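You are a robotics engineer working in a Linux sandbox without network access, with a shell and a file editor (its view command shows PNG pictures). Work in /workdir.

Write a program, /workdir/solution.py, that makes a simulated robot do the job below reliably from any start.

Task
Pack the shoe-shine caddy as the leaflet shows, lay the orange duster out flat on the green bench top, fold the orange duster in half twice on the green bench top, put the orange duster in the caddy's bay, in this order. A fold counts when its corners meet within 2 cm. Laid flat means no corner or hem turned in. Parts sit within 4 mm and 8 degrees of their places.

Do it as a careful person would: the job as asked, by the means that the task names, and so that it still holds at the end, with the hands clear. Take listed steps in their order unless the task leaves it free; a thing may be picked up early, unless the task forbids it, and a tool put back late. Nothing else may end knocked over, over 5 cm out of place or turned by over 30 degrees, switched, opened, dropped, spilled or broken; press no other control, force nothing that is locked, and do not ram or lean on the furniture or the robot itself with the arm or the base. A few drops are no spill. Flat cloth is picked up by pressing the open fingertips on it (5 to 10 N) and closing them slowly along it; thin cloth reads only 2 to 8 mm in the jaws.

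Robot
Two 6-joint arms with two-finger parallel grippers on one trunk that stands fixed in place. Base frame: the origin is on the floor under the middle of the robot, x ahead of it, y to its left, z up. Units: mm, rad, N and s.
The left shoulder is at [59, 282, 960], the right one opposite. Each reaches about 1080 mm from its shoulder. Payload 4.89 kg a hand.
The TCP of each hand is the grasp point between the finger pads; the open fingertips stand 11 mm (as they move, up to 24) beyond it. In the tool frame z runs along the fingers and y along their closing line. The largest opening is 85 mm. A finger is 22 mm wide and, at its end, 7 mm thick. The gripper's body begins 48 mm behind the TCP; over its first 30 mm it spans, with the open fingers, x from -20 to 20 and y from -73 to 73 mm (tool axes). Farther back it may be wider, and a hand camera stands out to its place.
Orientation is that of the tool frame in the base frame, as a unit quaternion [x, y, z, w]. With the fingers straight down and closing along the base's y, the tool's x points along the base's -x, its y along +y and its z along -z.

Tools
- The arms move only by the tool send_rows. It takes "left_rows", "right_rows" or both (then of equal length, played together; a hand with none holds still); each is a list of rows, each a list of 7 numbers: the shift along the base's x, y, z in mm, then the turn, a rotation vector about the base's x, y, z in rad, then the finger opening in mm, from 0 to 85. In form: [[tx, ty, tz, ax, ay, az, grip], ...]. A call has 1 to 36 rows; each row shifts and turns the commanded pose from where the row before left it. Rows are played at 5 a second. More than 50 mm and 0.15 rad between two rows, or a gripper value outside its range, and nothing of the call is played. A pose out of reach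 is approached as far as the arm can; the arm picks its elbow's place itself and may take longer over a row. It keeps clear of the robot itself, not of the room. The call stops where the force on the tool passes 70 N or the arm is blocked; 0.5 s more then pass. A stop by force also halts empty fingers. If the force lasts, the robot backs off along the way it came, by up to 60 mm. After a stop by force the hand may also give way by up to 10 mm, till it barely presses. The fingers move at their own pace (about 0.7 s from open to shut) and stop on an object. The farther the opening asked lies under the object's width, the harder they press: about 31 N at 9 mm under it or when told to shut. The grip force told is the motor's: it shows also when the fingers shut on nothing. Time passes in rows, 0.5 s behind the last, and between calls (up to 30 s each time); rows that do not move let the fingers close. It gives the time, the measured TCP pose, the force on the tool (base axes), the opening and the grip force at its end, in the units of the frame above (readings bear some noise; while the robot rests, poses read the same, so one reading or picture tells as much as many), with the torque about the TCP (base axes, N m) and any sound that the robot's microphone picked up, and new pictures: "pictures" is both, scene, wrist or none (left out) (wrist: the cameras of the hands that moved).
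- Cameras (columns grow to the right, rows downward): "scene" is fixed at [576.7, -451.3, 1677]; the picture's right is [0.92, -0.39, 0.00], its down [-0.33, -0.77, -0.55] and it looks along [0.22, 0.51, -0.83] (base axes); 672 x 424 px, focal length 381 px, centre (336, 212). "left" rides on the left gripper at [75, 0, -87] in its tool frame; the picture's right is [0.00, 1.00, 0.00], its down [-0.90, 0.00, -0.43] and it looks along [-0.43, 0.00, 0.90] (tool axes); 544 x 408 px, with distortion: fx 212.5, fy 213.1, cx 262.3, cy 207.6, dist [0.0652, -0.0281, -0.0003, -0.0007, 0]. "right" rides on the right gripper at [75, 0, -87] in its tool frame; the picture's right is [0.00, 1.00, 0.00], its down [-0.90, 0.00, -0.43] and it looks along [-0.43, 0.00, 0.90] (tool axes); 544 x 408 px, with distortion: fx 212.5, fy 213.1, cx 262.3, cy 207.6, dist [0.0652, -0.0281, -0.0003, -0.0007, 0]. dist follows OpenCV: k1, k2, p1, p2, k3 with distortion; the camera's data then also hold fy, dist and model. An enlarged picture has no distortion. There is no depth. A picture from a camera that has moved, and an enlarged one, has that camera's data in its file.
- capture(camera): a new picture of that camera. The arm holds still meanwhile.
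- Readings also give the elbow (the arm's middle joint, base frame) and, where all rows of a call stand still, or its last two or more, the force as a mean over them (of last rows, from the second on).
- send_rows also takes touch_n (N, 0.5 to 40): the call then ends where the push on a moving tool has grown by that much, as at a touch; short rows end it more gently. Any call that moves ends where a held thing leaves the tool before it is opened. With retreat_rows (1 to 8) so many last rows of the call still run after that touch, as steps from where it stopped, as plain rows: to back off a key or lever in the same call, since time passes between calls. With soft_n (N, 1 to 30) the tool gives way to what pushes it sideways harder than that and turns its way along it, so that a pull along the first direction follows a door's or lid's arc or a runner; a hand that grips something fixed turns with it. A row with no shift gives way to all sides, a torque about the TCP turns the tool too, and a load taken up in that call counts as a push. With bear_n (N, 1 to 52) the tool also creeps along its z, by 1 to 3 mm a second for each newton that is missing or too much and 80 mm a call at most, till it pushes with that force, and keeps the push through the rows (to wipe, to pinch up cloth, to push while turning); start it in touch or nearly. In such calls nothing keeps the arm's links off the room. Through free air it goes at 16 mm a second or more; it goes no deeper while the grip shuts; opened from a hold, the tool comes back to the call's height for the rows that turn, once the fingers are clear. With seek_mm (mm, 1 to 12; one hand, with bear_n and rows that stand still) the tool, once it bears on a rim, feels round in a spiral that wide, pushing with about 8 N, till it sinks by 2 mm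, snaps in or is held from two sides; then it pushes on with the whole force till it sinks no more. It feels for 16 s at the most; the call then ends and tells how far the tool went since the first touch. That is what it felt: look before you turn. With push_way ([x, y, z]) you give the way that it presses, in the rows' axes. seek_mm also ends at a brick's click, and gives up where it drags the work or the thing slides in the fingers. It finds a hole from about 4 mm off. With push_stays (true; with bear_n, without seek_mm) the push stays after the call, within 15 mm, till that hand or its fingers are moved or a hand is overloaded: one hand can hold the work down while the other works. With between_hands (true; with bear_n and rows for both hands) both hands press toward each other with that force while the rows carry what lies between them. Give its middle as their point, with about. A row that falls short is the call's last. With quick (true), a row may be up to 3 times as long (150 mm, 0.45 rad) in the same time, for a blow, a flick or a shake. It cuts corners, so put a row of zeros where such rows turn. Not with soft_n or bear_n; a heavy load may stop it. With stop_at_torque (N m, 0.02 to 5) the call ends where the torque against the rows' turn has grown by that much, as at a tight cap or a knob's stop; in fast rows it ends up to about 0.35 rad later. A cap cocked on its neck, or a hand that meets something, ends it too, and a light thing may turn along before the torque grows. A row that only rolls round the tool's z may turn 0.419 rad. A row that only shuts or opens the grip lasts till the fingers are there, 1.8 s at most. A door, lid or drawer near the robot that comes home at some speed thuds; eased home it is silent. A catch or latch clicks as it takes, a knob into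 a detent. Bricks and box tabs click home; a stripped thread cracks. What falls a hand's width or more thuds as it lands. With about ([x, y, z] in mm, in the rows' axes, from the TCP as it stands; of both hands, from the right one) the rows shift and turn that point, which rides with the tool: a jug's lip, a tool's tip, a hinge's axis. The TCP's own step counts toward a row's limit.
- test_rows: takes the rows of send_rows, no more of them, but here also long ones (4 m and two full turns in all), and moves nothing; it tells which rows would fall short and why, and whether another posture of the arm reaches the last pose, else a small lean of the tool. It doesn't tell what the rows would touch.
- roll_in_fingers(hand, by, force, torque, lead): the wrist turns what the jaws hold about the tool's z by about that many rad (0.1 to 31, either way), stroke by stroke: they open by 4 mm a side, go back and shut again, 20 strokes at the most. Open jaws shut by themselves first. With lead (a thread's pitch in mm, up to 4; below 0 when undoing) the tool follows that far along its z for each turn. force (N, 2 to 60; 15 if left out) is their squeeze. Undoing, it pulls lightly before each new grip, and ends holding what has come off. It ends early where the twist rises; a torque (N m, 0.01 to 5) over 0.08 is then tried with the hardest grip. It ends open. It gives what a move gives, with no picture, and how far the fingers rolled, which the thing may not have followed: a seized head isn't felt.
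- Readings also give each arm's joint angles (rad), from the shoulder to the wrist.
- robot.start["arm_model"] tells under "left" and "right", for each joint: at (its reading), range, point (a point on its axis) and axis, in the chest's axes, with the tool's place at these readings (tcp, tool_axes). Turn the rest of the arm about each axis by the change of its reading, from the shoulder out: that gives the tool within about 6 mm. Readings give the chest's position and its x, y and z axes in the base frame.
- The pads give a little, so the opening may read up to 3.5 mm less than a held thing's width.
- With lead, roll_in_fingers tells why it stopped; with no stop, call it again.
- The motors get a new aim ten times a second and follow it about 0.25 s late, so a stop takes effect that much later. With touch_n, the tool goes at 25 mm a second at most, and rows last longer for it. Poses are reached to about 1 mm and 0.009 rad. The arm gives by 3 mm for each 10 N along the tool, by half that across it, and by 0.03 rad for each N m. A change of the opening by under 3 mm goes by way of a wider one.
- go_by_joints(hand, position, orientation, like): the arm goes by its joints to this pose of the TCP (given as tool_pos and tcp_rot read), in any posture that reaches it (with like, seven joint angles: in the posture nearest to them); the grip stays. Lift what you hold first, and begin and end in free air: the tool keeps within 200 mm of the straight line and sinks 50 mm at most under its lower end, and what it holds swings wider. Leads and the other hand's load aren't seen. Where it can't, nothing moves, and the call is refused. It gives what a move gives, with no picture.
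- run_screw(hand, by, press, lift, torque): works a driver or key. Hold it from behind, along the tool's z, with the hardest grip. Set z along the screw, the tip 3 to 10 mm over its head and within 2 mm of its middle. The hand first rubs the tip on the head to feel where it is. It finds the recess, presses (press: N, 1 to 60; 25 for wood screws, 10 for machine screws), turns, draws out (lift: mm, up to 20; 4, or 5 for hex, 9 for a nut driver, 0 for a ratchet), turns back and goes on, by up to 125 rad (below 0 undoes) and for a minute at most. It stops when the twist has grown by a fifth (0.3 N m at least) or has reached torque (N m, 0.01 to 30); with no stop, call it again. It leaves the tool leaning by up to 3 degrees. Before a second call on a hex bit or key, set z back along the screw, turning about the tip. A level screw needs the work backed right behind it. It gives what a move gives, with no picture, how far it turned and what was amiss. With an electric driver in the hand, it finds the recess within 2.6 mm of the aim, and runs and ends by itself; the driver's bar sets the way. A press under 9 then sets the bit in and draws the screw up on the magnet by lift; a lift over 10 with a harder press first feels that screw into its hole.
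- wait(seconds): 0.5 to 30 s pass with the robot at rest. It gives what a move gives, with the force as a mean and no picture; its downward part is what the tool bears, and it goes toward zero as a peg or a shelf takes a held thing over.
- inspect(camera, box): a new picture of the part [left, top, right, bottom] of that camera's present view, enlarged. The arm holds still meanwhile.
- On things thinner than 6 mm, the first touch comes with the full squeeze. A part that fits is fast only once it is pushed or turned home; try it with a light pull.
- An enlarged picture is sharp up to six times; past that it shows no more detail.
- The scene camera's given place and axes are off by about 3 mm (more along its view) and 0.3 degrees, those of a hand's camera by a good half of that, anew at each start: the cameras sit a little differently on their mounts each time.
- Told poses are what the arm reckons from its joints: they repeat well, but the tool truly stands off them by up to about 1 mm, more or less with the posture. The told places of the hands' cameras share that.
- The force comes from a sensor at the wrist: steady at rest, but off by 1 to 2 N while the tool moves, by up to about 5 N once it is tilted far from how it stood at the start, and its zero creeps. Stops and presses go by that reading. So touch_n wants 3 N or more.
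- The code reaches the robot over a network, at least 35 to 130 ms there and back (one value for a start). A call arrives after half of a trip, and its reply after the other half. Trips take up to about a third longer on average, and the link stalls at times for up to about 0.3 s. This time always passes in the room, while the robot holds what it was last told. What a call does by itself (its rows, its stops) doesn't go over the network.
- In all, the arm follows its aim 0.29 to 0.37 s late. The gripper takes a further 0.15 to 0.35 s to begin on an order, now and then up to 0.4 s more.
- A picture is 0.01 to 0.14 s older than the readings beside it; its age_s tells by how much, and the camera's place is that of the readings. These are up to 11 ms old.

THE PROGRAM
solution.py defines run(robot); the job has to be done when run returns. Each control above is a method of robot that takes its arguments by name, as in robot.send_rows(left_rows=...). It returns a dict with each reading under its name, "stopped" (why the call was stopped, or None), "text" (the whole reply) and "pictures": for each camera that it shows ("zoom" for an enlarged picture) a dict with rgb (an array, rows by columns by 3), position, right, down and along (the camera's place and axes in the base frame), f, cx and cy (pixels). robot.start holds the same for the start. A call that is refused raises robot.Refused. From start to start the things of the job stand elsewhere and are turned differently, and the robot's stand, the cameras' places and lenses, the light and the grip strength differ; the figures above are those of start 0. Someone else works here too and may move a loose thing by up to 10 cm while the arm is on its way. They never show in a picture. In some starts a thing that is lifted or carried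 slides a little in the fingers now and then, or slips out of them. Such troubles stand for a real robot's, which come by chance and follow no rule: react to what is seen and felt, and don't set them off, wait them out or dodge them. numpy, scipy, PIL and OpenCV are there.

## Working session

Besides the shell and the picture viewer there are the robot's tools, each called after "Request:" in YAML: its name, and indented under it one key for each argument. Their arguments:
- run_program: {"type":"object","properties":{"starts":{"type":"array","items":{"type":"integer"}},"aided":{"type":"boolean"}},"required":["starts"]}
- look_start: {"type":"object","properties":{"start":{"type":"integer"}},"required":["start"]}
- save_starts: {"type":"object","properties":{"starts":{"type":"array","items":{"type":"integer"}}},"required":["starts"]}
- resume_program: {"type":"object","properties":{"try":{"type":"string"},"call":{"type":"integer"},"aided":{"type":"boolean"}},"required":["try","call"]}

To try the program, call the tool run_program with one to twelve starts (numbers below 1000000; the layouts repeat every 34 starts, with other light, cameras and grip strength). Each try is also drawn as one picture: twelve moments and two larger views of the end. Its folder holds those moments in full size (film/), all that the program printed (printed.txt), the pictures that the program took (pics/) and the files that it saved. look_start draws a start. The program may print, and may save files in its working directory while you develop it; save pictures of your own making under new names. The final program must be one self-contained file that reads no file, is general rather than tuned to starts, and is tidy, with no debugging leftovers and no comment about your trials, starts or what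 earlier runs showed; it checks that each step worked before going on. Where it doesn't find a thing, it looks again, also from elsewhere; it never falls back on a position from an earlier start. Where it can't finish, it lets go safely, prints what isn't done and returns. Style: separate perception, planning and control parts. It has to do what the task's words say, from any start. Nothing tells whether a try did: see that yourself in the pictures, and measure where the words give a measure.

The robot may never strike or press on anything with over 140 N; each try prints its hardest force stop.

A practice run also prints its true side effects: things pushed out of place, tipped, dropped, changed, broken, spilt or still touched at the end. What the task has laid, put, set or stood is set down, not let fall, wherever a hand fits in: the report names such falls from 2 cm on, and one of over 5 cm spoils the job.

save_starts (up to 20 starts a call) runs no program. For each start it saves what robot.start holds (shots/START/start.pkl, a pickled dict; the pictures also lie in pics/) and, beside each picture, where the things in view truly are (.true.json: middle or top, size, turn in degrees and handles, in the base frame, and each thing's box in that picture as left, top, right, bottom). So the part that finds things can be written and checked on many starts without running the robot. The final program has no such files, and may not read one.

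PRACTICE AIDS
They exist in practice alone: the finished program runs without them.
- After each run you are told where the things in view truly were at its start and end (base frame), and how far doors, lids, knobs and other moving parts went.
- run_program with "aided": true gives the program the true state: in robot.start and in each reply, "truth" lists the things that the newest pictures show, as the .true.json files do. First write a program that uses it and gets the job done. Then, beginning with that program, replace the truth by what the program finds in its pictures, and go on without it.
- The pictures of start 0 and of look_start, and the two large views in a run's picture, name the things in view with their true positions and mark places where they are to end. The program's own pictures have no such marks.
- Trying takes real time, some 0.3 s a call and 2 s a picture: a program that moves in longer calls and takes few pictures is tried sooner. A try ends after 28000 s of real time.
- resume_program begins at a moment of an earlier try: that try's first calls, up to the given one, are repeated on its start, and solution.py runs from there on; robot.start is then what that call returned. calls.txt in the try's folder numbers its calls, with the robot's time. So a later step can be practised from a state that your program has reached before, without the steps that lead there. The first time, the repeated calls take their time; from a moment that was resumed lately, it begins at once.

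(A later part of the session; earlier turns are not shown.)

```bash
cd /workdir; cat src/a_head.py src/b_geom.py src/b_shapes.py src/d_arm.py
```

```text
"""Pack the shoe-shine caddy, spread the duster, fold it twice and put it in the bay.

Layout of this file: known shapes, geometry, perception, planning, control, the job.
Lengths are in mm, angles in rad, all in the robot's base frame unless said otherwise.
"""
import itertools
from dataclasses import dataclass, field, replace
from functools import cached_property, lru_cache

import cv2
import numpy as np
from scipy import ndimage, optimize
from scipy.spatial.transform import Rotation

HANDS = ("left", "right")
UP = np.array([0.0, 0.0, 1.0])
BENCH_Z = 740.0


# ======================================================================================
# Geometry
# ======================================================================================

FINGERS_DOWN = np.diag([-1.0, 1.0, -1.0, 1.0])


def other(hand):
    return HANDS[1 - HANDS.index(hand)]


def unit(v):
    v = np.asarray(v, float)
    return v / max(np.linalg.norm(v), 1e-9)


def heading(angle):
    return np.array([np.cos(angle), np.sin(angle)])


def angle_of(v):
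    return float(np.arctan2(v[1], v[0]))


def left_of(v):
    return np.array([-v[1], v[0]])


def wrap(angle, period=2 * np.pi):
    return (angle + period / 2) % period - period / 2


def at(xy, z):
    return np.array([xy[0], xy[1], z], float)


def turn2(angle):
    c, s = np.cos(angle), np.sin(angle)
    return np.array([[c, -s], [s, c]])


def frame_at(pos=(0, 0, 0), yaw=0.0, turn=(0, 0, 0)):
    """A frame as a 4 x 4 matrix: turned by yaw, then by the rotation vector turn."""
    frame = np.eye(4)
    frame[:2, :2] = turn2(yaw)
    frame[:3, :3] = cv2.Rodrigues(np.array(turn, float))[0] @ frame[:3, :3]
    frame[:3, 3] = pos
    return frame


def out_of(frame, points):
    return np.asarray(points, float) @ frame[:3, :3].T + frame[:3, 3]


def into(frame, points):
    return (np.asarray(points, float) - frame[:3, 3]) @ frame[:3, :3]


def yaw_of(frame):
    return angle_of(frame[:2, 0])


def nudged(frame, x, y, yaw=0.0):
    """The frame shifted along the bench and turned about the vertical through its origin."""
    turned = frame_at(frame[:3, 3] + [x, y, 0], yaw)
    turned[:3, :3] = turned[:3, :3] @ frame[:3, :3]
    return turned


@dataclass(frozen=True)
class Prism:
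    """An upright prism over a rounded rectangle, in the frame of the thing it belongs to."""
    half_length: float
    half_width: float
    low: float
    high: float
    rounding: float = 0.0
    middle: tuple = (0.0, 0.0)

    @staticmethod
    def disc(radius, low, high, middle=(0.0, 0.0)):
        return Prism(radius, radius, low, high, radius, middle)

    @staticmethod
    def box(xs, ys, zs):
        return Prism(np.ptp(xs) / 2, np.ptp(ys) / 2, *zs, 0.0, (np.mean(xs), np.mean(ys)))

    @cached_property
    def core(self):
        return np.array([self.half_length, self.half_width]) - self.rounding

    def rim(self, z):
        count = 32 if self.rounding else 4
        ways = heading((np.arange(count) + 0.5) * 2 * np.pi / count).T
        return np.c_[self.middle + ways * self.rounding + np.sign(ways) * self.core, np.full(count, z)]

    @property
    def corners(self):
        return np.vstack([self.rim(self.low), self.rim(self.high)])

    def side_distance(self, points):
        x, y = (np.abs(points[..., i] - self.middle[i]) - self.core[i] for i in (0, 1))
        return np.hypot(np.maximum(x, 0), np.maximum(y, 0)) + np.minimum(np.maximum(x, y), 0) - self.rounding

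    def distance(self, points):
        side = self.side_distance(points)
        upright = np.maximum(self.low - points[..., 2], points[..., 2] - self.high)
        return (np.hypot(np.maximum(side, 0), np.maximum(upright, 0))
                + np.minimum(np.maximum(side, upright), 0))


@dataclass(frozen=True, eq=False)
class Pose:
    """A pose of the TCP: turned by yaw about the vertical, then leant.

    At yaw 0 the jaws close along y and the camera is on the robot's side. lean is the
    level way in which the fingers point, its length the angle from straight down.
    """
    pos: np.ndarray
    yaw: float = 0.0
    lean: np.ndarray = field(default_factory=lambda: np.zeros(2))

    @cached_property
    def frame(self):
        return frame_at(self.pos, self.yaw, (self.lean[1], -self.lean[0], 0.0)) @ FINGERS_DOWN

    @property
    def rot(self):
        return self.frame[:3, :3]

    @staticmethod
    def from_rot(pos, rot, yaw_near=0.0):
        lean = unit(rot[:2, 2]) * np.arccos(np.clip(-rot[2, 2], -1, 1))
        upright = Rotation.from_rotvec([-lean[1], lean[0], 0.0]).as_matrix() @ rot
        yaw = yaw_near + wrap(angle_of(-upright[:2, 0]) - yaw_near)
        return Pose(np.array(pos, float), yaw, lean)

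    def moved(self, shift):
        return replace(self, pos=self.pos + shift)

    def at_height(self, z):
        return replace(self, pos=at(self.pos, z))

    def toward(self, other, share):
        return Pose(self.pos + share * (other.pos - self.pos),
                    self.yaw + share * (other.yaw - self.yaw),
                    self.lean + share * (other.lean - self.lean))

    def turn_to(self, other):
        """An upper bound of the angle turned on the way to the other pose."""
        return float(np.hypot(other.yaw - self.yaw, np.linalg.norm(other.lean - self.lean)))


class View:
    """A picture with the camera that took it."""

    def __init__(self, picture, mount=np.eye(4)):
        """mount is the camera's true frame within the frame that the picture tells."""
        self.rgb = np.ascontiguousarray(picture["rgb"])
        told = frame_at(picture["position"])
        told[:3, :3] = np.array([picture[k] for k in ("right", "down", "along")]).T
        self.frame = told @ mount
        self.origin, self.axes = self.frame[:3, 3], self.frame[:3, :3].T
        self.hidden = np.zeros(self.rgb.shape[:2], np.uint8)
        self.focal = np.array([picture["f"], picture.get("fy", picture["f"])], float)
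        self.centre = np.array([picture["cx"], picture["cy"]], float) - 0.5
        self.dist = np.array(picture.get("dist", np.zeros(5)), float)
        self.size = np.array(self.rgb.shape[1::-1])

    def project(self, points):
        """Pixels of base-frame points; those out of the lens's field land far outside."""
        local = (np.asarray(points, float) - self.origin) @ self.axes.T
        depth = np.maximum(local[..., 2], 1e-3)
        x, y = local[..., 0] / depth, local[..., 1] / depth
        r2 = np.minimum(x * x + y * y, 2.6)
        k1, k2, p1, p2, k3 = self.dist
        radial = 1 + r2 * (k1 + r2 * (k2 + r2 * k3))
        x, y = np.clip(x, -5, 5), np.clip(y, -5, 5)
        bent = np.stack([x * radial + 2 * p1 * x * y + p2 * (r2 + 2 * x * x),
                         y * radial + 2 * p2 * x * y + p1 * (r2 + 2 * y * y)], -1)
        return bent * self.focal + self.centre

    def on_plane(self, pixels, z):
        """Base-frame points where the pixels' rays meet the level plane at height z."""
        pixels = np.asarray(pixels, float)
        flat = (pixels.reshape(-1, 1, 2) - self.centre) / self.focal
        flat = cv2.undistortPoints(flat, np.eye(3), self.dist).reshape(-1, 2)
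        rays = np.c_[flat, np.ones(len(flat))] @ self.axes
        length = (z - self.origin[2]) / np.minimum(rays[:, 2], -1e-3)
        return (self.origin + rays * length[:, None]).reshape(pixels.shape[:-1] + (3,))

    def sees(self, points, margin=0):
        pixels = self.project(points)
        return np.all((pixels >= margin) & (pixels <= self.size - 1 - margin), -1)

    def cover(self, mask, points):
        """Mark in a mask what the convex body with these corners covers."""
        hull = cv2.convexHull(np.round(self.project(points)).astype(np.int32))
        cv2.fillConvexPoly(mask, hull, 1)
        cv2.polylines(mask, [hull], True, 1, 5)

    def shows(self, points, hidden=None):
        columns, rows = np.moveaxis(np.clip(self.project(points), 0, self.size - 1).astype(int), -1, 0)
        return self.sees(points, 2) & ((self.hidden if hidden is None else hidden)[rows, columns] == 0)

    def sample(self, image, points):
        """The image's values at the pixels of base-frame points, arranged in two axes."""
        pixels = self.project(points).astype(np.float32)
        return cv2.remap(image, pixels[..., 0], pixels[..., 1], cv2.INTER_LINEAR)


class Grid:
    """A level raster over the base frame: rows run along x, columns along y."""

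    def __init__(self, low, high, step):
        self.low, self.step = np.array(low, float), step
        self.shape = tuple(np.ceil((np.array(high) - self.low) / step).astype(int))

    def points(self, z):
        xy = self.place(np.stack(np.indices(self.shape), -1))
        return np.dstack([xy, np.full(self.shape, float(z))])

    def place(self, cells):
        return self.low + np.asarray(cells, float) * self.step

    def cell(self, xy):
        return (np.asarray(xy, float)[..., :2] - self.low) / self.step

    def read(self, image, xy, outside=0.0):
        cells = np.moveaxis(self.cell(xy), -1, 0)
        return ndimage.map_coordinates(image.astype(np.float32), cells, order=1, cval=outside)



# ======================================================================================
# Known shapes and colours
# ======================================================================================

# Brightness, red over green and blue over green: logarithms, counted from the bench's.
COLOURS = {
    "green": (0.0, 0.0, 0.0), "wood": (0.42, 0.32, -0.08), "cream": (0.65, 0.23, 0.15),
    "black": (-1.15, 0.27, 0.17), "brown": (-0.45, 0.82, -0.38), "red": (-0.55, 1.35, 0.14),
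    "blue": (-0.45, -0.12, 0.70), "orange": (-0.05, 0.98, -0.72),
}
# Upright sides are lit by the green bench.
DAUBER_SIDES = {"black": (-1.8, 0.03, 0.0), "brown": (-1.07, 0.7, -0.45), "cream": (0.25, 0.24, 0.0)}


@dataclass(frozen=True)
class Kind:
    """A kind of part. Its frame is in the middle of its foot; the last piece is its top."""
    name: str
    colours: tuple
    size: tuple
    pieces: tuple
    grips: tuple  # heights over the foot that the fingertips may reach down to
    holes: tuple  # in the caddy's frame

    @property
    def cap(self):
        return self.pieces[-1]

    @property
    def round(self):
        return self.cap.half_length == self.cap.half_width

    @property
    def foot(self):
        length, width = np.array(self.size) / 2
        return Prism(length, width, 0.0, self.cap.high, width * self.round)

    @property
    def bulk(self):
        """Prisms that enclose the part, each from the foot up."""
        if self is not DAUBER:
            return [replace(self.foot, high=self.cap.high + 1)]
        return [replace(self.foot, high=self.cap.low + 1), Prism.disc(self.cap.rounding + 0.6, 0, self.cap.high + 1)]

    def width_at(self, grip):
        return 2 * max(piece.half_width for piece in self.bulk if piece.high > grip)


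BRUSH = Kind("buffing brush", ("black", "brown"), (95, 30),
             (Prism(47.3, 15, 0, 17, 1.5), Prism(46.5, 14, 20, 35, 3.5)), (14, 19), ((157, 55), (157, -55)))
POT = Kind("cream pot", ("blue", "red"), (36, 36),
           (Prism.disc(16.5, 0.5, 10), Prism.disc(17.3, 10, 28), Prism.disc(17.7, 35, 46.5)), (22, 33),
           ((102, 86), (102, -86)))
DAUBER = Kind("dauber", ("black", "brown", "cream"), (24, 24),
              (Prism.disc(12, 0, 15), Prism.disc(12, 34, 39), Prism.disc(10.2, 40, 55.3)), (30, 42),
              ((102, 40), (102, 0), (102, -40)))
TIN = Kind("wax tin", ("black", "brown", "cream"), (52, 52),
           (Prism.disc(25.5, 0, 15), Prism.disc(26, 16, 25.5)), (13,), ((35, 72), (35, 0), (35, -72)))
LEAFLET_ORDER = (BRUSH, POT, DAUBER, TIN)

# The caddy's frame is in the middle of its foot, x running from the bay to the holes.
CADDY_FLOOR, CADDY_TOP = 12.0, 22.0
HOLE_PLAY = 1.0
HOLE_BLOCK = Prism.box((-1, 185), (-120, 120), (0, CADDY_TOP))
BAY_BLOCK = Prism.box((-185, -1), (-120, 120), (0, 36))
BAY = Prism.box((-178, -8), (-113, 113), (0, CADDY_FLOOR))
BAY_WALLS = tuple(Prism.box(xs, ys, (0, 36)) for xs, ys in (
    ((-185, -178), (-120, 120)), ((-8, -1), (-120, 120)),
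    ((-185, -1), (-120, -113)), ((-185, -1), (113, 120))))

# The room's frame is at the front right corner of the bench top.
FAR = 3000.0
BENCH_SIZE = np.array([710.0, 1390.0])
BENCH_TOP = Prism.box((-FAR, FAR), (-FAR, FAR), (-FAR, 0))
WALLS = (Prism.box((-FAR, FAR), (-FAR, -130), (0, FAR)), Prism.box((BENCH_SIZE[0], FAR), (-FAR, FAR), (0, FAR)))
WALL_SHELF = Prism.box((-FAR, -265), (-FAR, 12), (640, FAR))
LEAFLET_WIDTH, LEAFLET_SLOPE = 420.0, 0.48

DUSTER_SIDE = 270.0

FINGER_HALF = 11.0


def fingertip(width):
    """How far the fingertips stand beyond the TCP."""
    return float(np.interp(width, (0, 28, 40, 56, 70, 85), (24, 23.5, 22.3, 20, 16.5, 11)))


def finger_pieces(width):
    """The fingers and the palm, in the tool frame."""
    tip, pad = fingertip(width), width / 2
    one_side = ((11, (pad, pad + 7), (tip - 37, tip)), (11, (pad, pad + 14), (tip - 38, tip - 7)),
                (14, (pad + 2, pad + 31), (tip - 57, tip - 38)), (19.5, (8, pad + 12), (-90, tip - 46)),
                (9, (pad + 12, max(pad + 29, 62)), (-92, tip - 57)))
    return [Prism.box((-half, half), side * np.array(ys), zs)
            for half, ys, zs in one_side for side in (-1, 1)] + [Prism.box((-18, 18), (-38, 38), (-100, -44))]


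WRIST_PIECES = (Prism.disc(38, -230, -92), Prism.box((58, 98), (-15, 15), (-124, -78)),
                Prism.box((-58, -33), (-19, 19), (-129, -78)))
# The whole hand more roughly, with z running from the fingers to the wrist.
HAND_BULK = (Prism.box((-14, 14), (-42, 42), (-24, 15)), Prism.box((-20, 20), (-64, 64), (15, 92)),
             Prism.disc(42, 78, 230), Prism.box((-98, 58), (-19, 19), (78, 129)))
TRUNK = (np.eye(4), Prism.box((-200, 130), (-480, 480), (0, 960)))
CAMERA_IN_TOOL = np.array([75.0, 0.0, -87.0])

# ======================================================================================
# Planning: the arms' reach
# ======================================================================================

class Arm:
    """Closed-form kinematics of one arm, in the elbow-up posture that it starts in."""

    def __init__(self, start, hand):
        model = start["arm_model"][hand]
        points = np.array(model["point"]) + np.array(start["chest position"])
        axes = np.array(model["axis"], float)
        self.side = axes[0, 2]
        self.base = points[0]
        across = unit(axes[1]) * self.side

        def span(a, b):
            step = points[b] - points[a]
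            return np.linalg.norm(step - (step @ across) * across)

        self.upper, self.fore, self.wrist_drop = span(1, 3), span(3, 4), 100.0
        self.offset = (points[5] - points[0]) @ across
        tool_z = np.array(model["tool_axes"])[2]
        tcp = np.array(model["tcp"]) + np.array(start["chest position"])
        self.tool = (tcp - points[5]) @ tool_z
        self.limits = np.array(model["range"])[[0, 1, 3, 4, 5, 6]]

    @lru_cache(maxsize=16)
    def solve(self, pose):
        """Joint angles and joint places for a pose, or None where it is out of reach."""
        rot = pose.rot
        wrist = pose.pos - self.tool * rot[:, 2]
        level = (wrist - self.base)[:2] * [1, self.side]
        radius = np.linalg.norm(level)
        if radius < self.offset + 20:
            return None
        pan = angle_of(level) - np.arcsin(self.offset / radius)
        out = np.array([np.cos(pan), self.side * np.sin(pan), 0.0])
        across = np.array([-np.sin(pan), self.side * np.cos(pan), 0.0])
        pitch = np.arctan2(-rot[:, 2] @ out, -rot[2, 2])
        link = np.cos(pitch) * out - np.sin(pitch) * UP
        knuckle = wrist - self.wrist_drop * link
        ahead, height = (knuckle - self.base) @ out, knuckle[2] - self.base[2]
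        reach = np.hypot(ahead, height)
        cosine = (reach ** 2 - self.upper ** 2 - self.fore ** 2) / (2 * self.upper * self.fore)
        if abs(cosine) > 1:
            return None
        elbow = np.arccos(cosine)
        lift = np.arctan2(ahead, height) - np.arctan2(self.fore * np.sin(elbow),
                                                      self.upper + self.fore * cosine)
        roll = self.side * np.arctan2(np.cross(-link, rot[:, 0]) @ rot[:, 2], -link @ rot[:, 0])
        unleant = pan - self.side * pose.yaw
        joints = np.array([pan, lift, elbow, lift + elbow - pitch,
                           np.arccos(np.clip(rot[:, 2] @ across, -1, 1)),
                           unleant + wrap(roll - unleant)])
        bend = self.base + self.upper * (np.sin(lift) * out + np.cos(lift) * UP)
        places = [self.base + self.offset * across, bend + self.offset * across, bend,
                  knuckle - self.offset * across, knuckle, wrist]
        return joints, np.array(places)

    def reaches(self, pose):
        solved = self.solve(pose)
        if solved is None:
            return False
        spare = np.array([0.05, 0.05, 0.0, 0.05, 0.2, 0.05])
        joints = solved[0]
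        within = (joints > self.limits[:, 0] + spare) & (joints < self.limits[:, 1] - spare)
        return bool(within.all() and 0.28 < joints[2] < self.limits[2, 1] - 0.12)

    def pose_from(self, reading, hand):
        """The TCP's pose in a reading, its yaw counted the way the last joint is wound."""
        joints = reading[hand + "_joint angles"]
        rot = Rotation.from_quat(reading[hand + "_tcp_rot"]).as_matrix()
        return Pose.from_rot(reading[hand + "_tool_pos"], rot, self.side * (joints[0] - joints[6]))
```

```bash
cd /workdir; cat src/g_control.py src/h_work.py src/i_pack.py
```

```text
# ======================================================================================
# Control
# ======================================================================================

class Trouble(Exception):
    """A step that did not go as planned."""


class NoWay(Trouble):
    """A move that was not begun, as nothing clear leads there."""


class Hands:
    """Moves the two hands along straight lines between poses and keeps their readings."""

    ROWS_A_CALL = 36

    def __init__(self, robot):
        self.robot = robot
        self.reading = robot.start
        self.arms = {hand: Arm(robot.start, hand) for hand in HANDS}
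        self.mounts = {}
        self.opening = {hand: 0.0 if self.squeeze(hand) > 5 else min(self.width(hand), 85.0)
                        for hand in HANDS}

    def pose(self, hand):
        return self.arms[hand].pose_from(self.reading, hand)

    def width(self, hand):
        return self.reading[hand + "_gripper_width"]

    def squeeze(self, hand):
        return self.reading[hand + "_gripper_force"]

    def force(self, hand):
        return np.array(self.reading.get(hand + "_mean force", self.reading[hand + "_force"]))

    def send(self, rows, **options):
        """Play rows given by hand; tells why the robot stopped, or None."""
        count = len(next(iter(rows.values())))
        for first in range(0, count, self.ROWS_A_CALL):
            part = {hand + "_rows": np.round(some[first:first + self.ROWS_A_CALL], 4).tolist()
                    for hand, some in rows.items()}
            self.reading = self.robot.send_rows(**part, **options)
            for hand in rows:
                self.opening[hand] = part[hand + "_rows"][-1][6]
            if self.reading["stopped"]:
                return self.reading["stopped"]
        return None

    def rows_along(self, paths, opening, step, rest):
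        """Rows that take each hand through its poses, all hands in step."""
        poses = {hand: [self.pose(hand)] for hand in paths}
        for goals in zip(*paths.values()):
            legs = {hand: (poses[hand][-1], goal) for hand, goal in zip(paths, goals)}
            count = max(max(np.linalg.norm(b.pos - a.pos) / step, a.turn_to(b) / 0.14)
                        for a, b in legs.values())
            count = max(1, int(np.ceil(count)))
            for hand, (a, b) in legs.items():
                poses[hand] += [a.toward(b, (i + 1) / count) for i in range(count)]
        rows = {}
        for hand, line in poses.items():
            grip = opening.get(hand, self.opening[hand])
            line = line + [line[-1]] * rest
            rows[hand] = np.array([[*(b.pos - a.pos), *Rotation.from_matrix(b.rot @ a.rot.T).as_rotvec(), grip]
                                   for a, b in zip(line, line[1:])])
        return rows

    def move(self, paths, opening=None, step=48.0, rest=0, **options):
        """Go through the poses given by hand; tells why the robot stopped, or None."""
        return self.send(self.rows_along(paths, opening or {}, step, rest), **options)

    def work_jaws(self, openings, **options):
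        """Go through the openings given by hand, standing still."""
        return self.send({hand: np.array([[0, 0, 0, 0, 0, 0, w] for w in widths], float)
                          for hand, widths in openings.items()}, **options)

    def sight(self, hand, box=None):
        """What a hand's camera shows, all of it or a box enlarged."""
        if box is None:
            picture = self.robot.capture(camera=hand)["pictures"][hand]
        else:
            picture = self.robot.inspect(camera=hand, box=[int(v) for v in box])["pictures"]["zoom"]
        sight = Sight(picture, self.mounts.get(hand, np.eye(4)))
        for piece in finger_pieces(self.width(hand)):
            sight.cover(sight.hidden, out_of(self.pose(hand).frame, piece.corners))
        return sight

    def close_up(self, hand, points):
        """An enlarged sight that takes in these points."""
        lens = self.robot.start["pictures"][hand]
        start = self.arms[hand].pose_from(self.robot.start, hand)
        view = View(lens)
        pixels = view.project(out_of(start.frame, into(self.pose(hand).frame, points)))
        low, high = np.clip([pixels.min(0), pixels.max(0)], 0, view.size)
        size = view.size * np.clip(((high - low) / view.size).max(), 0.2, 1.0)
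        corner = np.clip((low + high - size) / 2, 0, view.size - size)
        return self.sight(hand, [*corner, *(corner + size)])


class Workplace:
    """Leads the hands round the things on the bench and keeps the scene up to date."""

    FREE_OF_FINGERS = (100, 0, 425, 243)

    def __init__(self, robot):
        self.hands = Hands(robot)
        self.arms = self.hands.arms
        self.scene = Scene([Part(kind, colour) for kind in LEAFLET_ORDER for colour in kind.colours])

    def obstacles(self, hand, but=None):
        """What a hand has to keep clear of once the other one is parked."""
        return obstacles_for(self.arms, self.scene, hand, but)

    def follow(self, paths, **options):
        """Go through poses in free air."""
        stop = self.hands.move(paths, **options)
        if stop or any(np.linalg.norm(self.hands.pose(hand).pos - way[-1].pos) > 14 for hand, way in paths.items()):
            raise Trouble(stop or "a hand fell short of its goal")

    def lead(self, hand, goal, opening):
        """Take an empty hand to a pose, round the other one as it stands."""
        arm, start = self.arms[hand], self.hands.pose(hand)
        if np.linalg.norm(start.pos - goal.pos) < 3 and start.turn_to(goal) < 0.03:
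            return
        obstacles = obstacles_for(self.arms, self.scene, hand, other_at=self.hands.pose(other(hand)))
        way = plan_way(arm, start, goal, max(opening, self.hands.width(hand)), obstacles)
        if way is None:
            raise NoWay(f"no clear way for the {hand} hand")
        self.follow({hand: way}, opening={hand: opening}, rest=1)

    def park(self, hand):
        self.lead(hand, parked_pose(self.arms[hand], self.scene), 85.0)

    def travel(self, hand, goal, opening=85.0):
        """Take an empty hand to a pose, the other one out of its way."""
        self.park(other(hand))
        self.lead(hand, goal, opening)

    def bring(self, goals, opening):
        """Take one empty hand or both to their poses."""
        first, *second = sorted(goals, key=lambda hand: np.linalg.norm(self.hands.pose(hand).pos - goals[hand].pos))
        self.travel(first, goals[first], opening)
        for hand in second:
            self.lead(hand, goals[hand], opening)

    def rise(self, hand, by):
        """Draw a hand straight up, and toward its shoulder where it could not reach otherwise."""
        arm, pose = self.arms[hand], self.hands.pose(hand)
        inward = at(unit((arm.base - pose.pos)[:2]), 0)
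        ways = [[pose.moved(30 * UP), pose.moved(by * UP + back * inward)] for back in (0, 15, -15, 40)]
        self.hands.move({hand: next((way for way in ways if arm.reaches(way[-1])), ways[0][:1])}, step=25)

    def go_to_look(self, hand, target, distance, turn=0.0):
        """Bring a hand's camera over a point; tells whether the arm can do that."""
        poses = look_poses(self.arms[hand], at(target, BENCH_Z), distance, self.obstacles(hand), turn)
        for pose in itertools.islice(poses, 0, 7, 3):
            try:
                self.travel(hand, pose)
                return True
            except NoWay:
                continue
        return False

    def look(self, hand, target, distance, turn=0.0):
        """Sights from over a point: one, or none where the arm can't get there."""
        return [self.hands.sight(hand, self.FREE_OF_FINGERS)] if self.go_to_look(hand, target, distance, turn) else []

    def nearer_hand(self, xy):
        return min(HANDS, key=lambda hand: np.linalg.norm(self.arms[hand].base[:2] - xy[:2]) + 120 * (hand == "left"))

    def get_bearings(self):
        """Find the caddy, the bench and the leaflet from high above."""
        scene, sights = self.scene, []
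        targets = [(540, -80), (720, -120), (450, -130), (600, 100), (850, 0)]
        while targets and scene.caddy is None:
            if self.go_to_look("right", targets.pop(0), 560, turn=-0.4):
                sights.append(self.hands.sight("right"))
                caddy, found = find_caddy(sights[-1]) or (None, 0.0)
                if found > 0.8:
                    scene.caddy = caddy
        if scene.caddy is None:
            raise Trouble("the caddy is not to be seen")
        for spot in ((170, 0, 0), (-100, -330, 0)):
            scene.bench = find_bench(sights)
            if self.go_to_look("right", out_of(scene.caddy, spot), 520, turn=-0.3):
                sights.append(self.hands.sight("right"))
        scene.bench = find_bench(sights)
        scene.leaflet = min(filter(None, (find_leaflet(sight, scene) for sight in sights)),
                            key=lambda pieces: pieces[0][1].half_width, default=[])

    def calibrate(self, hand):
        """Learn how a hand's camera sits by looking at the caddy from several sides."""
        if hand in self.hands.mounts:
            return
        target = out_of(self.scene.caddy, (60, 0, 0))
        for _ in range(2):
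            sights = [sight for distance, turn in ((260, -1.9), (400, 0.0), (260, 1.4))
                      for sight in self.look(hand, target, distance, turn)]
            mount, caddy, found = fit_mount(sights, self.scene.caddy)
            if len(sights) > 1 and found > 0.6:
                self.hands.mounts[hand], self.scene.caddy = mount, caddy
                return
            self.refind_caddy(hand)
        raise Trouble(f"the {hand} camera can't make out the caddy")

    def refind_caddy(self, hand):
        for distance, turn in ((480, 0.0), (560, 0.8)):
            if self.go_to_look(hand, out_of(self.scene.caddy, (-60, 0, 0)), distance, turn):
                caddy, found = find_caddy(self.hands.sight(hand)) or (None, 0.0)
                if found > 0.65:
                    self.scene.caddy = caddy
                    return
        raise Trouble("the caddy is lost from sight")

    def check_parts(self, sight):
        """Forget the places of loose parts that the sight shows not to be there."""
        for part in self.scene.loose:
            shown = None if part.frame is None else top_shown(sight, part.kind, part.frame)
            if shown is not None and shown < 0.75:
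                part.frame = None

    def survey(self):
        """Search the bench for the loose parts whose place is not known, beside the caddy first."""
        scene, sights = self.scene, []
        rounds = [[(-110, -260), (-110, -430), (70, -430), (220, -370), (90, -240)],
                  [(0, -330), (-100, 0), (120, 0), (300, -250), (-100, 260), (150, 260)]]
        for spots in rounds:
            for spot in spots:
                target = out_of(scene.caddy, at(spot, 0))
                hand = "right" if spot[1] <= 0 else "left"
                self.calibrate(hand)
                sights += self.look(hand, target, 400)
            for sight in sights:
                self.check_parts(sight)
            find_parts(sights, scene)
            if not scene.missing:
                return


# ======================================================================================
# The job: packing the caddy
# ======================================================================================

class Packer:
    """Seats the parts in the leaflet's order."""

    TRIES = 7

    def __init__(self, place):
        self.place, self.hands, self.scene = place, place.hands, place.scene
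        self.sought = set()  # parts that the last search did not find

    def pack(self):
        place, scene = self.place, self.scene
        read_dots(place.look("right", out_of(scene.caddy, (100, 0, 0)), 330), scene)
        for kind in LEAFLET_ORDER:
            while parts := [part for part in scene.loose if part.kind is kind]:
                self.pack_part(choose_next(place.arms, scene, parts))

    def pack_part(self, part):
        for _ in range(self.TRIES):
            try:
                self.make_trip(part)
            except Trouble as trouble:
                print(f"{part.name}: {trouble}; looking again")
                self.let_go()
            if part.packed:
                return
        raise Trouble(f"the {part.name} is not in its place")

    def let_go(self):
        for hand in HANDS:
            if self.hands.pose(hand).pos[2] < BENCH_Z + 140:
                self.place.rise(hand, 90)

    def locate(self, part):
        """Make sure where the part and its neighbours stand."""
        if part.frame is not None:
            hand = self.place.nearer_hand(part.frame[:2, 3])
            self.place.calibrate(hand)
            for sight in self.place.look(hand, part.frame[:2, 3], 340):
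                self.place.check_parts(sight)
        if part.frame is None or not self.scene.missing <= self.sought:
            note("survey", part, [one.name for one in self.scene.loose if one.frame is None])
            self.place.survey()
            self.sought = self.scene.missing
            note("surveyed", part)
        if part.frame is None:
            raise Trouble("not to be seen")

    def make_trip(self, part):
        self.locate(part)
        trip = TransferPlanner(self.place.arms, self.scene, part).plan()
        if trip is None:
            raise Trouble("no way to move it")
        self.place.calibrate(trip.pick.grasp.hand)
        origin = self.take(part, trip.pick)
        try:
            self.carry(part, trip.put)
            if trip.seats:
                self.seat(part, trip.put)
            else:
                self.set_down(part, trip.put)
                part.relayed = True
        except Trouble as trouble:
            note("trouble", part, trouble)
            if self.holds(origin.grasp):
                self.carry(part, origin)
                self.set_down(part, origin)
                self.place.refind_caddy(origin.grasp.hand)
            raise

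    def holds(self, grasp):
        hand = grasp.hand
        return self.hands.opening[hand] == 0 and -4.5 < self.hands.width(hand) - grasp.width < 2.5

    def take(self, part, stand):
        """Close the jaws on a part; gives the stand as it truly was."""
        hands, hand, kind = self.hands, stand.grasp.hand, part.kind
        self.place.travel(hand, hover(self.place.arms[hand], stand.pose), stand.opening)
        sight = hands.close_up(hand, out_of(part.frame, kind.foot.corners * 1.3))
        frame, found = fit_part([sight], kind, part.frame)
        note("pick", part, frame, found, stand)
        part.frame = None
        if (top_shown(sight, kind, frame) or 0) < 0.8 or found < 0.5:
            raise Trouble("it is not where it was")
        stand = stand.carried_to(frame)
        self.place.follow({hand: [stand.pose.at_height(hands.pose(hand).pos[2] - 10)]})
        if hands.move({hand: [stand.pose]}, step=8, touch_n=6) and hands.move({hand: [stand.pose]}, step=4, touch_n=4):
            raise Trouble("the fingers met something on the way down")
        self.settle(hand, stand.pose)
        hands.work_jaws({hand: [0, 0]})
        note("gripped", part, hand)
        if not self.holds(stand.grasp):
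            hands.work_jaws({hand: [stand.opening] * 2})
            raise Trouble("the jaws did not close on it")
        return stand

    def settle(self, hand, pose):
        for _ in range(2):
            if np.linalg.norm(self.hands.pose(hand).pos - pose.pos) > 0.6:
                self.hands.move({hand: [pose]}, rest=1)

    def carry(self, part, stand):
        """Lift the held part and bring it over a stand."""
        grasp, hand = stand.grasp, stand.grasp.hand
        arm, start = self.place.arms[hand], self.hands.pose(hand)
        if start.pos[2] < stand.pose.pos[2] + 25:
            start = hover(arm, start) or start.moved(30 * UP)
        way = plan_carry(arm, start, hover(arm, stand.pose), grasp.width,
                         self.place.obstacles(hand, but=part), load_points(grasp.hold, part.kind))
        if way is None:
            raise Trouble("no clear way to carry it")
        self.place.follow({hand: [start, *way]}, step=30, rest=1)
        if not self.holds(grasp):
            raise Trouble("it slipped out of the fingers")

    def aim(self, part, stand):
        """The pose that brings the part's foot, as the part now sits in the jaws, to a stand."""
        hands, grasp, hand = self.hands, stand.grasp, stand.grasp.hand
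        pose = hands.pose(hand)
        sight = hands.close_up(hand, out_of(pose.frame @ grasp.hold, part.kind.foot.corners * 1.3))
        hold, found = fit_held(sight, part.kind, pose, grasp.hold)
        note("held", part, hold, found, stand)
        return stand.pose.moved(stand.pose.rot @ (grasp.hold - hold)[:3, 3] * (found > 0.5))

    def set_down(self, part, stand):
        hand = stand.grasp.hand
        goal = self.aim(part, stand)
        self.hands.move({hand: [goal.moved(14 * UP)]}, step=20)
        self.hands.move({hand: [goal.moved(-4 * UP)]}, step=3, touch_n=4)
        self.release(stand)
        part.frame = stand.frame

    def release(self, stand):
        hand = stand.grasp.hand
        self.hands.work_jaws({hand: [stand.opening] * 2})
        self.place.rise(hand, 70)

    def sight_holes(self, part, grasp):
        """Make sure where the caddy stands, looking past the held part."""
        hands, scene = self.hands, self.scene
        sight = hands.sight(grasp.hand, (62, 0, 462, 300))
        sight.cover(sight.hidden, out_of(hands.pose(grasp.hand).frame @ grasp.hold, part.kind.foot.corners * 1.1))
        for packed in (one for one in scene.parts if one.packed):
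            sight.cover(sight.hidden, out_of(scene.seat(packed), packed.kind.foot.corners))
        caddy, found = fit_caddy([sight], scene.caddy)
        note("caddy", part, caddy, found)
        if found < 0.5:
            raise Trouble("the caddy is not where it was")
        scene.caddy = caddy

    def seat(self, part, stand):
        hand = stand.grasp.hand
        for _ in range(3):
            self.sight_holes(part, stand.grasp)
            stand = stand.carried_to(self.scene.seat(part))
            if self.insert(part, stand, self.aim(part, stand)):
                self.release(stand)
                part.packed = True
                note("left", part, hand)
                return
            self.carry(part, stand)
        raise Trouble("it does not go into its hole")

    def insert(self, part, stand, goal):
        """Lower the held part into its hole, feeling for it if need be; tells whether it is in."""
        hands, hand = self.hands, stand.grasp.hand
        press = dict(push_way=[0, 0, -1], bear_n=5)

        def high():
            if not self.holds(stand.grasp):
                raise Trouble("it slipped out of the fingers")
            return hands.pose(hand).pos[2] - goal.pos[2] > 2.5

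        above = goal.moved((CADDY_TOP - CADDY_FLOOR + 5) * UP)
        self.place.follow({hand: [above.at_height(hands.pose(hand).pos[2]), above]}, step=20, rest=1)
        self.settle(hand, above)
        stop = hands.move({hand: [goal.moved(-2 * UP * (not stand.tip))]}, step=2, touch_n=6)
        note("down", part, hand, goal, stop)
        if high():
            hands.work_jaws({hand: [0, 0, 0]}, seek_mm=4, **press)
            note("seek", part, hand, goal, None)
        if high() and not part.kind.round:
            for shift in (2.5, -5.0):
                if high():
                    hands.move({hand: [hands.pose(hand).moved(shift * stand.frame[:3, 0])]}, step=1, rest=2, **press)
                    note("slide", part, hand, goal, None)
        return not high()
```

```bash
cd /workdir; cat src/e_plan.py
```

```text
# ======================================================================================
# Planning: clearance, looks, ways and grasps
# ======================================================================================

LINK_RADII = (66.0, 54.0, 56.0, 48.0)


def skin(piece, spacing):
    """Points over a prism's surface."""
    halves = (piece.half_length, piece.half_width)
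    xs, ys, zs = [np.linspace(a, b, 2 + int((b - a) / spacing)) for a, b in
                  [(-half, half) for half in halves] + [(piece.low, piece.high)]]
    points = np.stack(np.meshgrid(xs, ys, zs), -1).reshape(-1, 3)
    outer = np.any(np.abs(points[:, :2]) >= halves, 1) | np.isin(points[:, 2], (piece.low, piece.high))
    points = points[outer]
    if piece.rounding == piece.half_length:
        radius = np.maximum(np.linalg.norm(points[:, :2], axis=1, keepdims=True), piece.rounding)
        points[:, :2] *= piece.rounding / radius
    return points + at(piece.middle, 0)


@lru_cache
def hand_skin(width):
    fingers = finger_pieces(width)
    return np.vstack([skin(piece, 8) for piece in fingers[:4]]
                     + [skin(piece, 18) for piece in (*fingers[4:], *WRIST_PIECES)])


def gaps_to(arm, pose, width, obstacles, load=None):
    """The gap, up to 40 mm, between each obstacle and the hand, its load or the arm.
    The arm's radii hold a margin already, so its gaps count threefold."""
    if not arm.reaches(pose):
        return np.full(len(obstacles), -np.inf)
    hand = hand_skin(round(width))
    hand = out_of(pose.frame, hand if load is None else np.vstack([hand, load]))
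    joints = arm.solve(pose)[1][1:]
    points = np.vstack([hand, np.linspace(joints[:-1], joints[1:], 8).reshape(-1, 3)])
    radii = np.r_[np.zeros(len(hand)), np.tile(LINK_RADII, 8)]
    weights = np.where(radii > 0, 3.0, 1.0)
    gaps = np.full(len(obstacles), 40.0)
    for i, (frame, piece) in enumerate(obstacles):
        low = points[:, 2] - radii < frame[2, 3] + piece.high + 40
        if low.any():
            gaps[i] = ((piece.distance(into(frame, points[low])) - radii[low]) * weights[low]).min(initial=40.0)
    return gaps


def clearance(arm, pose, width, obstacles, load=None):
    return gaps_to(arm, pose, width, obstacles, load).min()


def parked_pose(arm, scene):
    """Where a hand waits on its own side: drawn back, or stretched out to keep the elbow low."""
    poses = [Pose(at(arm.base[:2] + (ahead, inward * arm.side), z))
             for ahead, inward, z in ((330, -60, 1120), (400, 40, 1080), (780, -20, 990), (480, 190, 1020))]
    return next((pose for pose in poses if clearance(arm, pose, 85, scene.room() + scene.leaflet) > 30), poses[-1])


def arm_pieces(arm, pose):
    """An arm with its hand, as obstacles for the other one."""
    upright = pose.frame @ FINGERS_DOWN
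    pieces = [(upright, piece) for piece in HAND_BULK]
    places = arm.solve(pose)[1]
    for a, b, radius in zip(places, places[1:], (LINK_RADII[0], *LINK_RADII)):
        tilt = unit(np.cross(UP, b - a)) * np.arccos(unit(b - a)[2])
        pieces.append((frame_at(a, turn=tilt), Prism.disc(radius, -radius / 2, np.linalg.norm(b - a) + radius / 2)))
    return pieces


def obstacles_for(arms, scene, hand, but=None, other_at=None):
    """All that a hand has to keep clear of while the other one is at a pose, or parked."""
    arm = arms[other(hand)]
    return scene.things(but) + scene.room() + [TRUNK] + arm_pieces(arm, other_at or parked_pose(arm, scene))


def hover(arm, pose):
    """The pose from which the hand goes straight down to this one, or None."""
    return next((above for above in (pose.moved(rise * UP) for rise in (65, 45, 30)) if arm.reaches(above)), None)


def strain(arm, pose):
    """A cost for standing near the end of the arm's reach or of the wrist's roll."""
    joints = arm.solve(pose)[0]
    return 20 * max(0.6 - joints[2], 0) + 2 * max(abs(joints[5]) - 2.2, 0) + 10 * max(0.5 - np.sin(joints[4]), 0)


def wound(arm, pose):
    """The pose with its yaw counted so that the wrist's roll is within its range."""
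    pan = angle_of(pose.pos - arm.base)
    return replace(pose, yaw=pan + wrap(pose.yaw - pan + 0.25 * arm.side) - 0.25 * arm.side)


def look_poses(arm, target, distance, obstacles, turn=0.0):
    """Poses from which the hand's camera sees a point, the steepest views first."""
    outward = unit((target - arm.base)[:2])
    for lean in sorted(np.arange(-0.6, 1.3, 0.06), key=abs):
        pose = Pose(np.zeros(3), angle_of(outward) + turn, lean * outward)
        pose = pose.moved(target - pose.rot @ (CAMERA_IN_TOOL + distance * unit((-0.06, 0, 1))))
        if clearance(arm, pose, 85, obstacles) > 25 and strain(arm, pose) < 4:
            yield wound(arm, pose)


def stations(start, way):
    """Closely spaced poses along a way."""
    for a, b in zip([start, *way], way):
        count = 1 + int(max(np.linalg.norm(b.pos - a.pos) / 25, a.turn_to(b) / 0.15))
        yield from (a.toward(b, (i + 1) / count) for i in range(count))


def way_is_clear(arm, start, way, width, obstacles, load=None, margin=12.0):
    """Whether a way keeps the margin from each obstacle, or at least the gap that its ends have."""
    first, last = (gaps_to(arm, end, width, obstacles, load) for end in (start, way[-1]))
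    needed = np.minimum(np.minimum(first, last) - 1, margin) if arm.reaches(start) else np.minimum(last - 1, 5)
    return all((gaps_to(arm, pose, width, obstacles, load) > needed).all() for pose in stations(start, way))


def hub_pose(arm, start, goal, inward=0.0):
    """A pose in free air between two others, half-way out from the shoulder."""
    middle = start.toward(goal, 0.5)
    out = turn2(inward * arm.side) @ unit((middle.pos - arm.base)[:2])
    return Pose(at(arm.base[:2] + 540 * out, 1050), middle.yaw)


def ways_between(arm, start, goal):
    """Ways for the empty hand, the simple ones first."""
    highest = max(start.pos[2], goal.pos[2])
    if min(start.pos[2], goal.pos[2]) > BENCH_Z + 150:
        yield [goal]
    for z in (highest, highest + 60, highest + 160):
        yield [start.at_height(z), goal.at_height(z), goal]
    for inward, rise in itertools.product((0.0, 0.3), (80.0, 0.0)):
        for hubs in ([(start, goal)], [(start, start), (goal, goal)]):
            yield [start.moved(rise * UP), *(hub_pose(arm, *ends, inward) for ends in hubs),
                   goal.moved(rise * UP), goal]
    chance = np.random.default_rng(0)
    for _ in range(300):
        poses = [start.toward(goal, share) for share in np.sort(chance.random(chance.integers(1, 3)))]
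        yield [Pose(at(pose.pos[:2] + chance.normal(0, 130, 2), chance.uniform(900, 1120)),
                    pose.yaw + chance.normal(0, 0.3), pose.lean * chance.random()) for pose in poses] + [goal]


def plan_way(arm, start, goal, width, obstacles):
    """Poses that lead the empty hand to the goal; the simplest clear way, or None."""
    return next((way for way in ways_between(arm, start, goal)
                 if way_is_clear(arm, start, way, width, obstacles, margin=20)), None)


def plan_carry(arm, start, goal, width, obstacles, load):
    """Poses that carry a load to the goal, keeping it upright and no higher than needed; or None."""
    def level(z, pull):
        leans = [turn2(-pose.yaw) @ pose.lean for pose in (start, goal)]
        for share in np.linspace(0, 1, 5 + int(abs(goal.yaw - start.yaw) / 0.3)):
            pose = start.toward(goal, share)
            xy = pose.pos[:2] + pull * np.sin(np.pi * share) * unit((arm.base - pose.pos)[:2])
            pose = Pose(at(xy, z), pose.yaw, turn2(pose.yaw) @ (leans[0] + share * (leans[1] - leans[0])))
            if 0 < share < 1 or arm.reaches(pose):
                yield pose

    lowest = max(start.pos[2], goal.pos[2])
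    for rise, pull in itertools.product((0, 20, 45, 90), (0, 80, -80, 180)):
        way = [*level(lowest + rise, pull), goal]
        if way_is_clear(arm, start, way, width, obstacles, load):
            return way
    return None


@dataclass(frozen=True)
class Grasp:
    """How a hand holds an upright part: the jaws close level, the fingers lean along them by pitch."""
    hand: str
    kind: Kind
    pitch: float
    grip: float
    shift: float = 0.0  # from the part's middle, along the hand's heading

    @property
    def width(self):
        return self.kind.width_at(self.grip)

    def pose(self, frame, yaw):
        depth = np.clip((self.kind.cap.high - self.grip) / 2, 6, 14)
        height = self.grip + depth * np.cos(self.pitch) + FINGER_HALF * abs(np.sin(self.pitch))
        pose = Pose(frame[:3, 3] + at(self.shift * heading(yaw), height), yaw, self.pitch * heading(yaw))
        return pose.moved((depth - fingertip(self.width)) * pose.rot[:, 2])

    @property
    def hold(self):
        """The part's frame in the tool frame."""
        return np.linalg.inv(self.pose(np.eye(4), 0.0).frame)


@dataclass
class Stand:
    """A hand at a part that stands, to take it up or to let it go."""
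    grasp: Grasp
    frame: np.ndarray
    pose: Pose
    opening: float
    tip: float
    cost: float

    def carried_to(self, frame):
        """The same stand for a frame close by."""
        moved = frame @ np.linalg.inv(self.frame) @ self.pose.frame
        return replace(self, frame=frame, pose=Pose.from_rot(moved[:3, 3], moved[:3, :3], self.pose.yaw))


def tipped(pose, frame, angle):
    """The pose changed so that a brush, instead of sitting at this frame, leans half-way in its slot."""
    if not angle:
        return pose
    edge = out_of(frame, (0, -np.sign(angle) * BRUSH.foot.half_width, 0))
    lifted = edge + 4 * UP + 0.4 * np.sign(angle) * frame[:3, 1]
    turn = frame_at(lifted, turn=angle * frame[:3, 0]) @ frame_at(-edge) @ pose.frame
    return Pose.from_rot(turn[:3, 3], turn[:3, :3], pose.yaw)


def plan_stands(arm, grasp, frame, obstacles, gaps, tips=(0.0,)):
    """The ways in which a grasp fits at a frame, best first. gaps are the wished-for gaps between
    each pad and the part, the widest first; tips are the angles that the part may lean by."""
    yaws = yaw_of(frame) + np.arange(0, 2 * np.pi, np.pi / 12 if grasp.kind.round else np.pi)
    high = [(where, piece) for where, piece in obstacles if piece.high > 100]
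    near = [(where, piece) for where, piece in obstacles
            if piece.high > 100 or piece.distance(into(where, frame[:3, 3])) < 260]
    tall = [(where, piece) for where, piece in near if where[2, 3] + piece.high > frame[2, 3] + grasp.grip - 1]
    stands = []
    for yaw, tip in itertools.product(yaws, tips):
        pose = wound(arm, tipped(grasp.pose(frame, yaw), frame, tip))
        above = arm.reaches(pose) and hover(arm, pose)
        if not above or clearance(arm, above, 60, high) < 10:
            continue
        for narrowed, gap in enumerate(gaps):
            opening = grasp.width + 2 * gap
            if clearance(arm, pose, opening, near) > 2.2:
                room = clearance(arm, pose, opening, tall)
                cost = (max(9 - room, 0) ** 2 / 4 + 2 * narrowed + 3 * grasp.pitch ** 2 + 40 * abs(tip) + 300 * tip ** 2
                        + abs(grasp.shift) / 15 + (grasp.hand == "left") + strain(arm, pose))
                stands.append(Stand(grasp, frame, pose, opening, tip, cost))
                break
    return sorted(stands, key=lambda stand: stand.cost)


def load_points(hold, kind):
    return out_of(hold, skin(kind.foot, 12))


@dataclass
class Transfer:
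    """A part's trip in one hand, to its seat or to a spot where it can be taken up anew."""
    pick: Stand
    put: Stand
    seats: bool

    @property
    def cost(self):
        return self.pick.cost + self.put.cost + 0.6 * abs(self.put.pose.yaw - self.pick.pose.yaw)


class TransferPlanner:
    """Finds the next trip of a part toward its seat."""

    PITCHES = (0.0, 0.25, -0.25, 0.45, -0.45, 0.62, -0.62, 0.8, -0.8, 1.0, -1.0)
    PICK_GAPS, PUT_GAPS = (11.0, 7.0, 4.0), (4.0, 2.5)

    def __init__(self, arms, scene, part):
        self.arms, self.scene, self.part = arms, scene, part
        self.obstacles = {hand: obstacles_for(arms, scene, hand, but=part) for hand in HANDS}
        shifts = (0.0,) if part.kind.round else (0.0, 30.0)
        self.grasps = [Grasp(hand, part.kind, pitch, grip, -shift * np.sign(pitch)) for pitch in self.PITCHES
                       for hand in HANDS for grip in part.kind.grips for shift in shifts if pitch or not shift]
        self.picks = lru_cache(lambda grasp: self.stands(grasp, part.frame, self.PICK_GAPS))
        self.seats = lru_cache(lambda grasp: self.stands(grasp, scene.seat(part), self.PUT_GAPS, seated=True))

    def stands(self, grasp, frame, gaps, seated=False):
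        tips = np.arange(-12, 13) * 0.025 if seated and not grasp.kind.round else (0.0,)
        return plan_stands(self.arms[grasp.hand], grasp, frame, self.obstacles[grasp.hand], gaps, tips)

    def can_carry(self, trip):
        grasp = trip.pick.grasp
        arm = self.arms[grasp.hand]
        return plan_carry(arm, hover(arm, trip.pick.pose), hover(arm, trip.put.pose), grasp.width,
                          self.obstacles[grasp.hand], load_points(grasp.hold, grasp.kind)) is not None

    def best_of(self, trips, tries):
        return next(filter(self.can_carry, sorted(trips, key=lambda trip: trip.cost)[:tries]), None)

    def seating_cost(self):
        best = 1e3
        for grasp in self.grasps:
            if 3 * grasp.pitch ** 2 + (grasp.hand == "left") < best - 1:
                best = min([best, *(stand.cost for stand in self.seats(grasp))])
        return best

    def direct(self):
        trips = []
        for grasp in self.grasps:
            if not trips or 6 * grasp.pitch ** 2 < min(trip.cost for trip in trips):
                trips += [Transfer(pick, put, True) for pick in self.picks(grasp)[:8]
                          for put in self.seats(grasp)[:8]]
        return self.best_of(trips, 20)

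    def spots(self):
        """Free spots to stand the part on: the roomiest by the caddy's right side, then the bay."""
        scene = self.scene
        spots = out_of(scene.caddy, Grid((-180, -340), (120, -170), 30.0).points(0).reshape(-1, 3))
        spots = spots[scene.on_bench(spots[:, :2], 55)]
        room = np.min([piece.distance(into(frame, spots + 10 * UP))
                       for frame, piece in scene.things(but=self.part)], 0)
        roomy = [i for i in np.argsort(-room)[:6] if room[i] > self.part.kind.foot.half_length + 10]
        in_bay = [out_of(scene.caddy, at(BAY.middle, CADDY_FLOOR) + (0, y, 0)) for y in (0, -35, 35)]
        return [*spots[roomy], *([] if self.part.kind is DAUBER else in_bay)]

    def by_relay(self):
        """The first of two trips, and the cost of both."""
        def cheapest(stands_for):
            grasps = [grasp for grasp in self.grasps if stands_for(grasp)]
            return sorted(grasps, key=lambda grasp: stands_for(grasp)[0].cost)[:5]

        firsts, seconds = cheapest(self.picks), cheapest(self.seats)
        best, best_cost = None, np.inf
        if not (firsts and seconds):
            return best, best_cost
        yaws = [0.0] if self.part.kind.round else np.arange(0, np.pi, np.pi / 6)
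        for spot in self.spots():
            for frame in (frame_at(spot, yaw) for yaw in yaws):
                onward = [pick.cost + self.seats(grasp)[0].cost for grasp in seconds
                          for pick in self.stands(grasp, frame, self.PICK_GAPS)[:1]]
                trips = [Transfer(pick, put, False) for grasp in firsts if onward
                         for put in self.stands(grasp, frame, self.PUT_GAPS)[:4] for pick in self.picks(grasp)[:4]]
                trip = self.best_of([trip for trip in trips if trip.cost + min(onward) < best_cost - 3], 3)
                if trip:
                    best, best_cost = trip, trip.cost + min(onward)
        return best, best_cost

    def plan(self):
        direct = self.direct()
        if direct and (direct.cost < 22 or self.part.relayed):
            return direct
        relay, cost = self.by_relay()
        return relay if relay and (direct is None or cost + 12 < direct.cost) else direct


def choose_next(arms, scene, parts):
    """Of the parts of one step, that which would be hardest to seat after the others."""
    def cost(part, others_first):
        copies = {one: replace(one, packed=one.packed or (others_first and one in parts and one is not part))
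                  for one in scene.parts}
        return TransferPlanner(arms, replace(scene, parts=list(copies.values())), copies[part]).seating_cost()

    return max(parts, key=lambda part: cost(part, True) - cost(part, False)) if len(parts) > 1 else parts[0]
```

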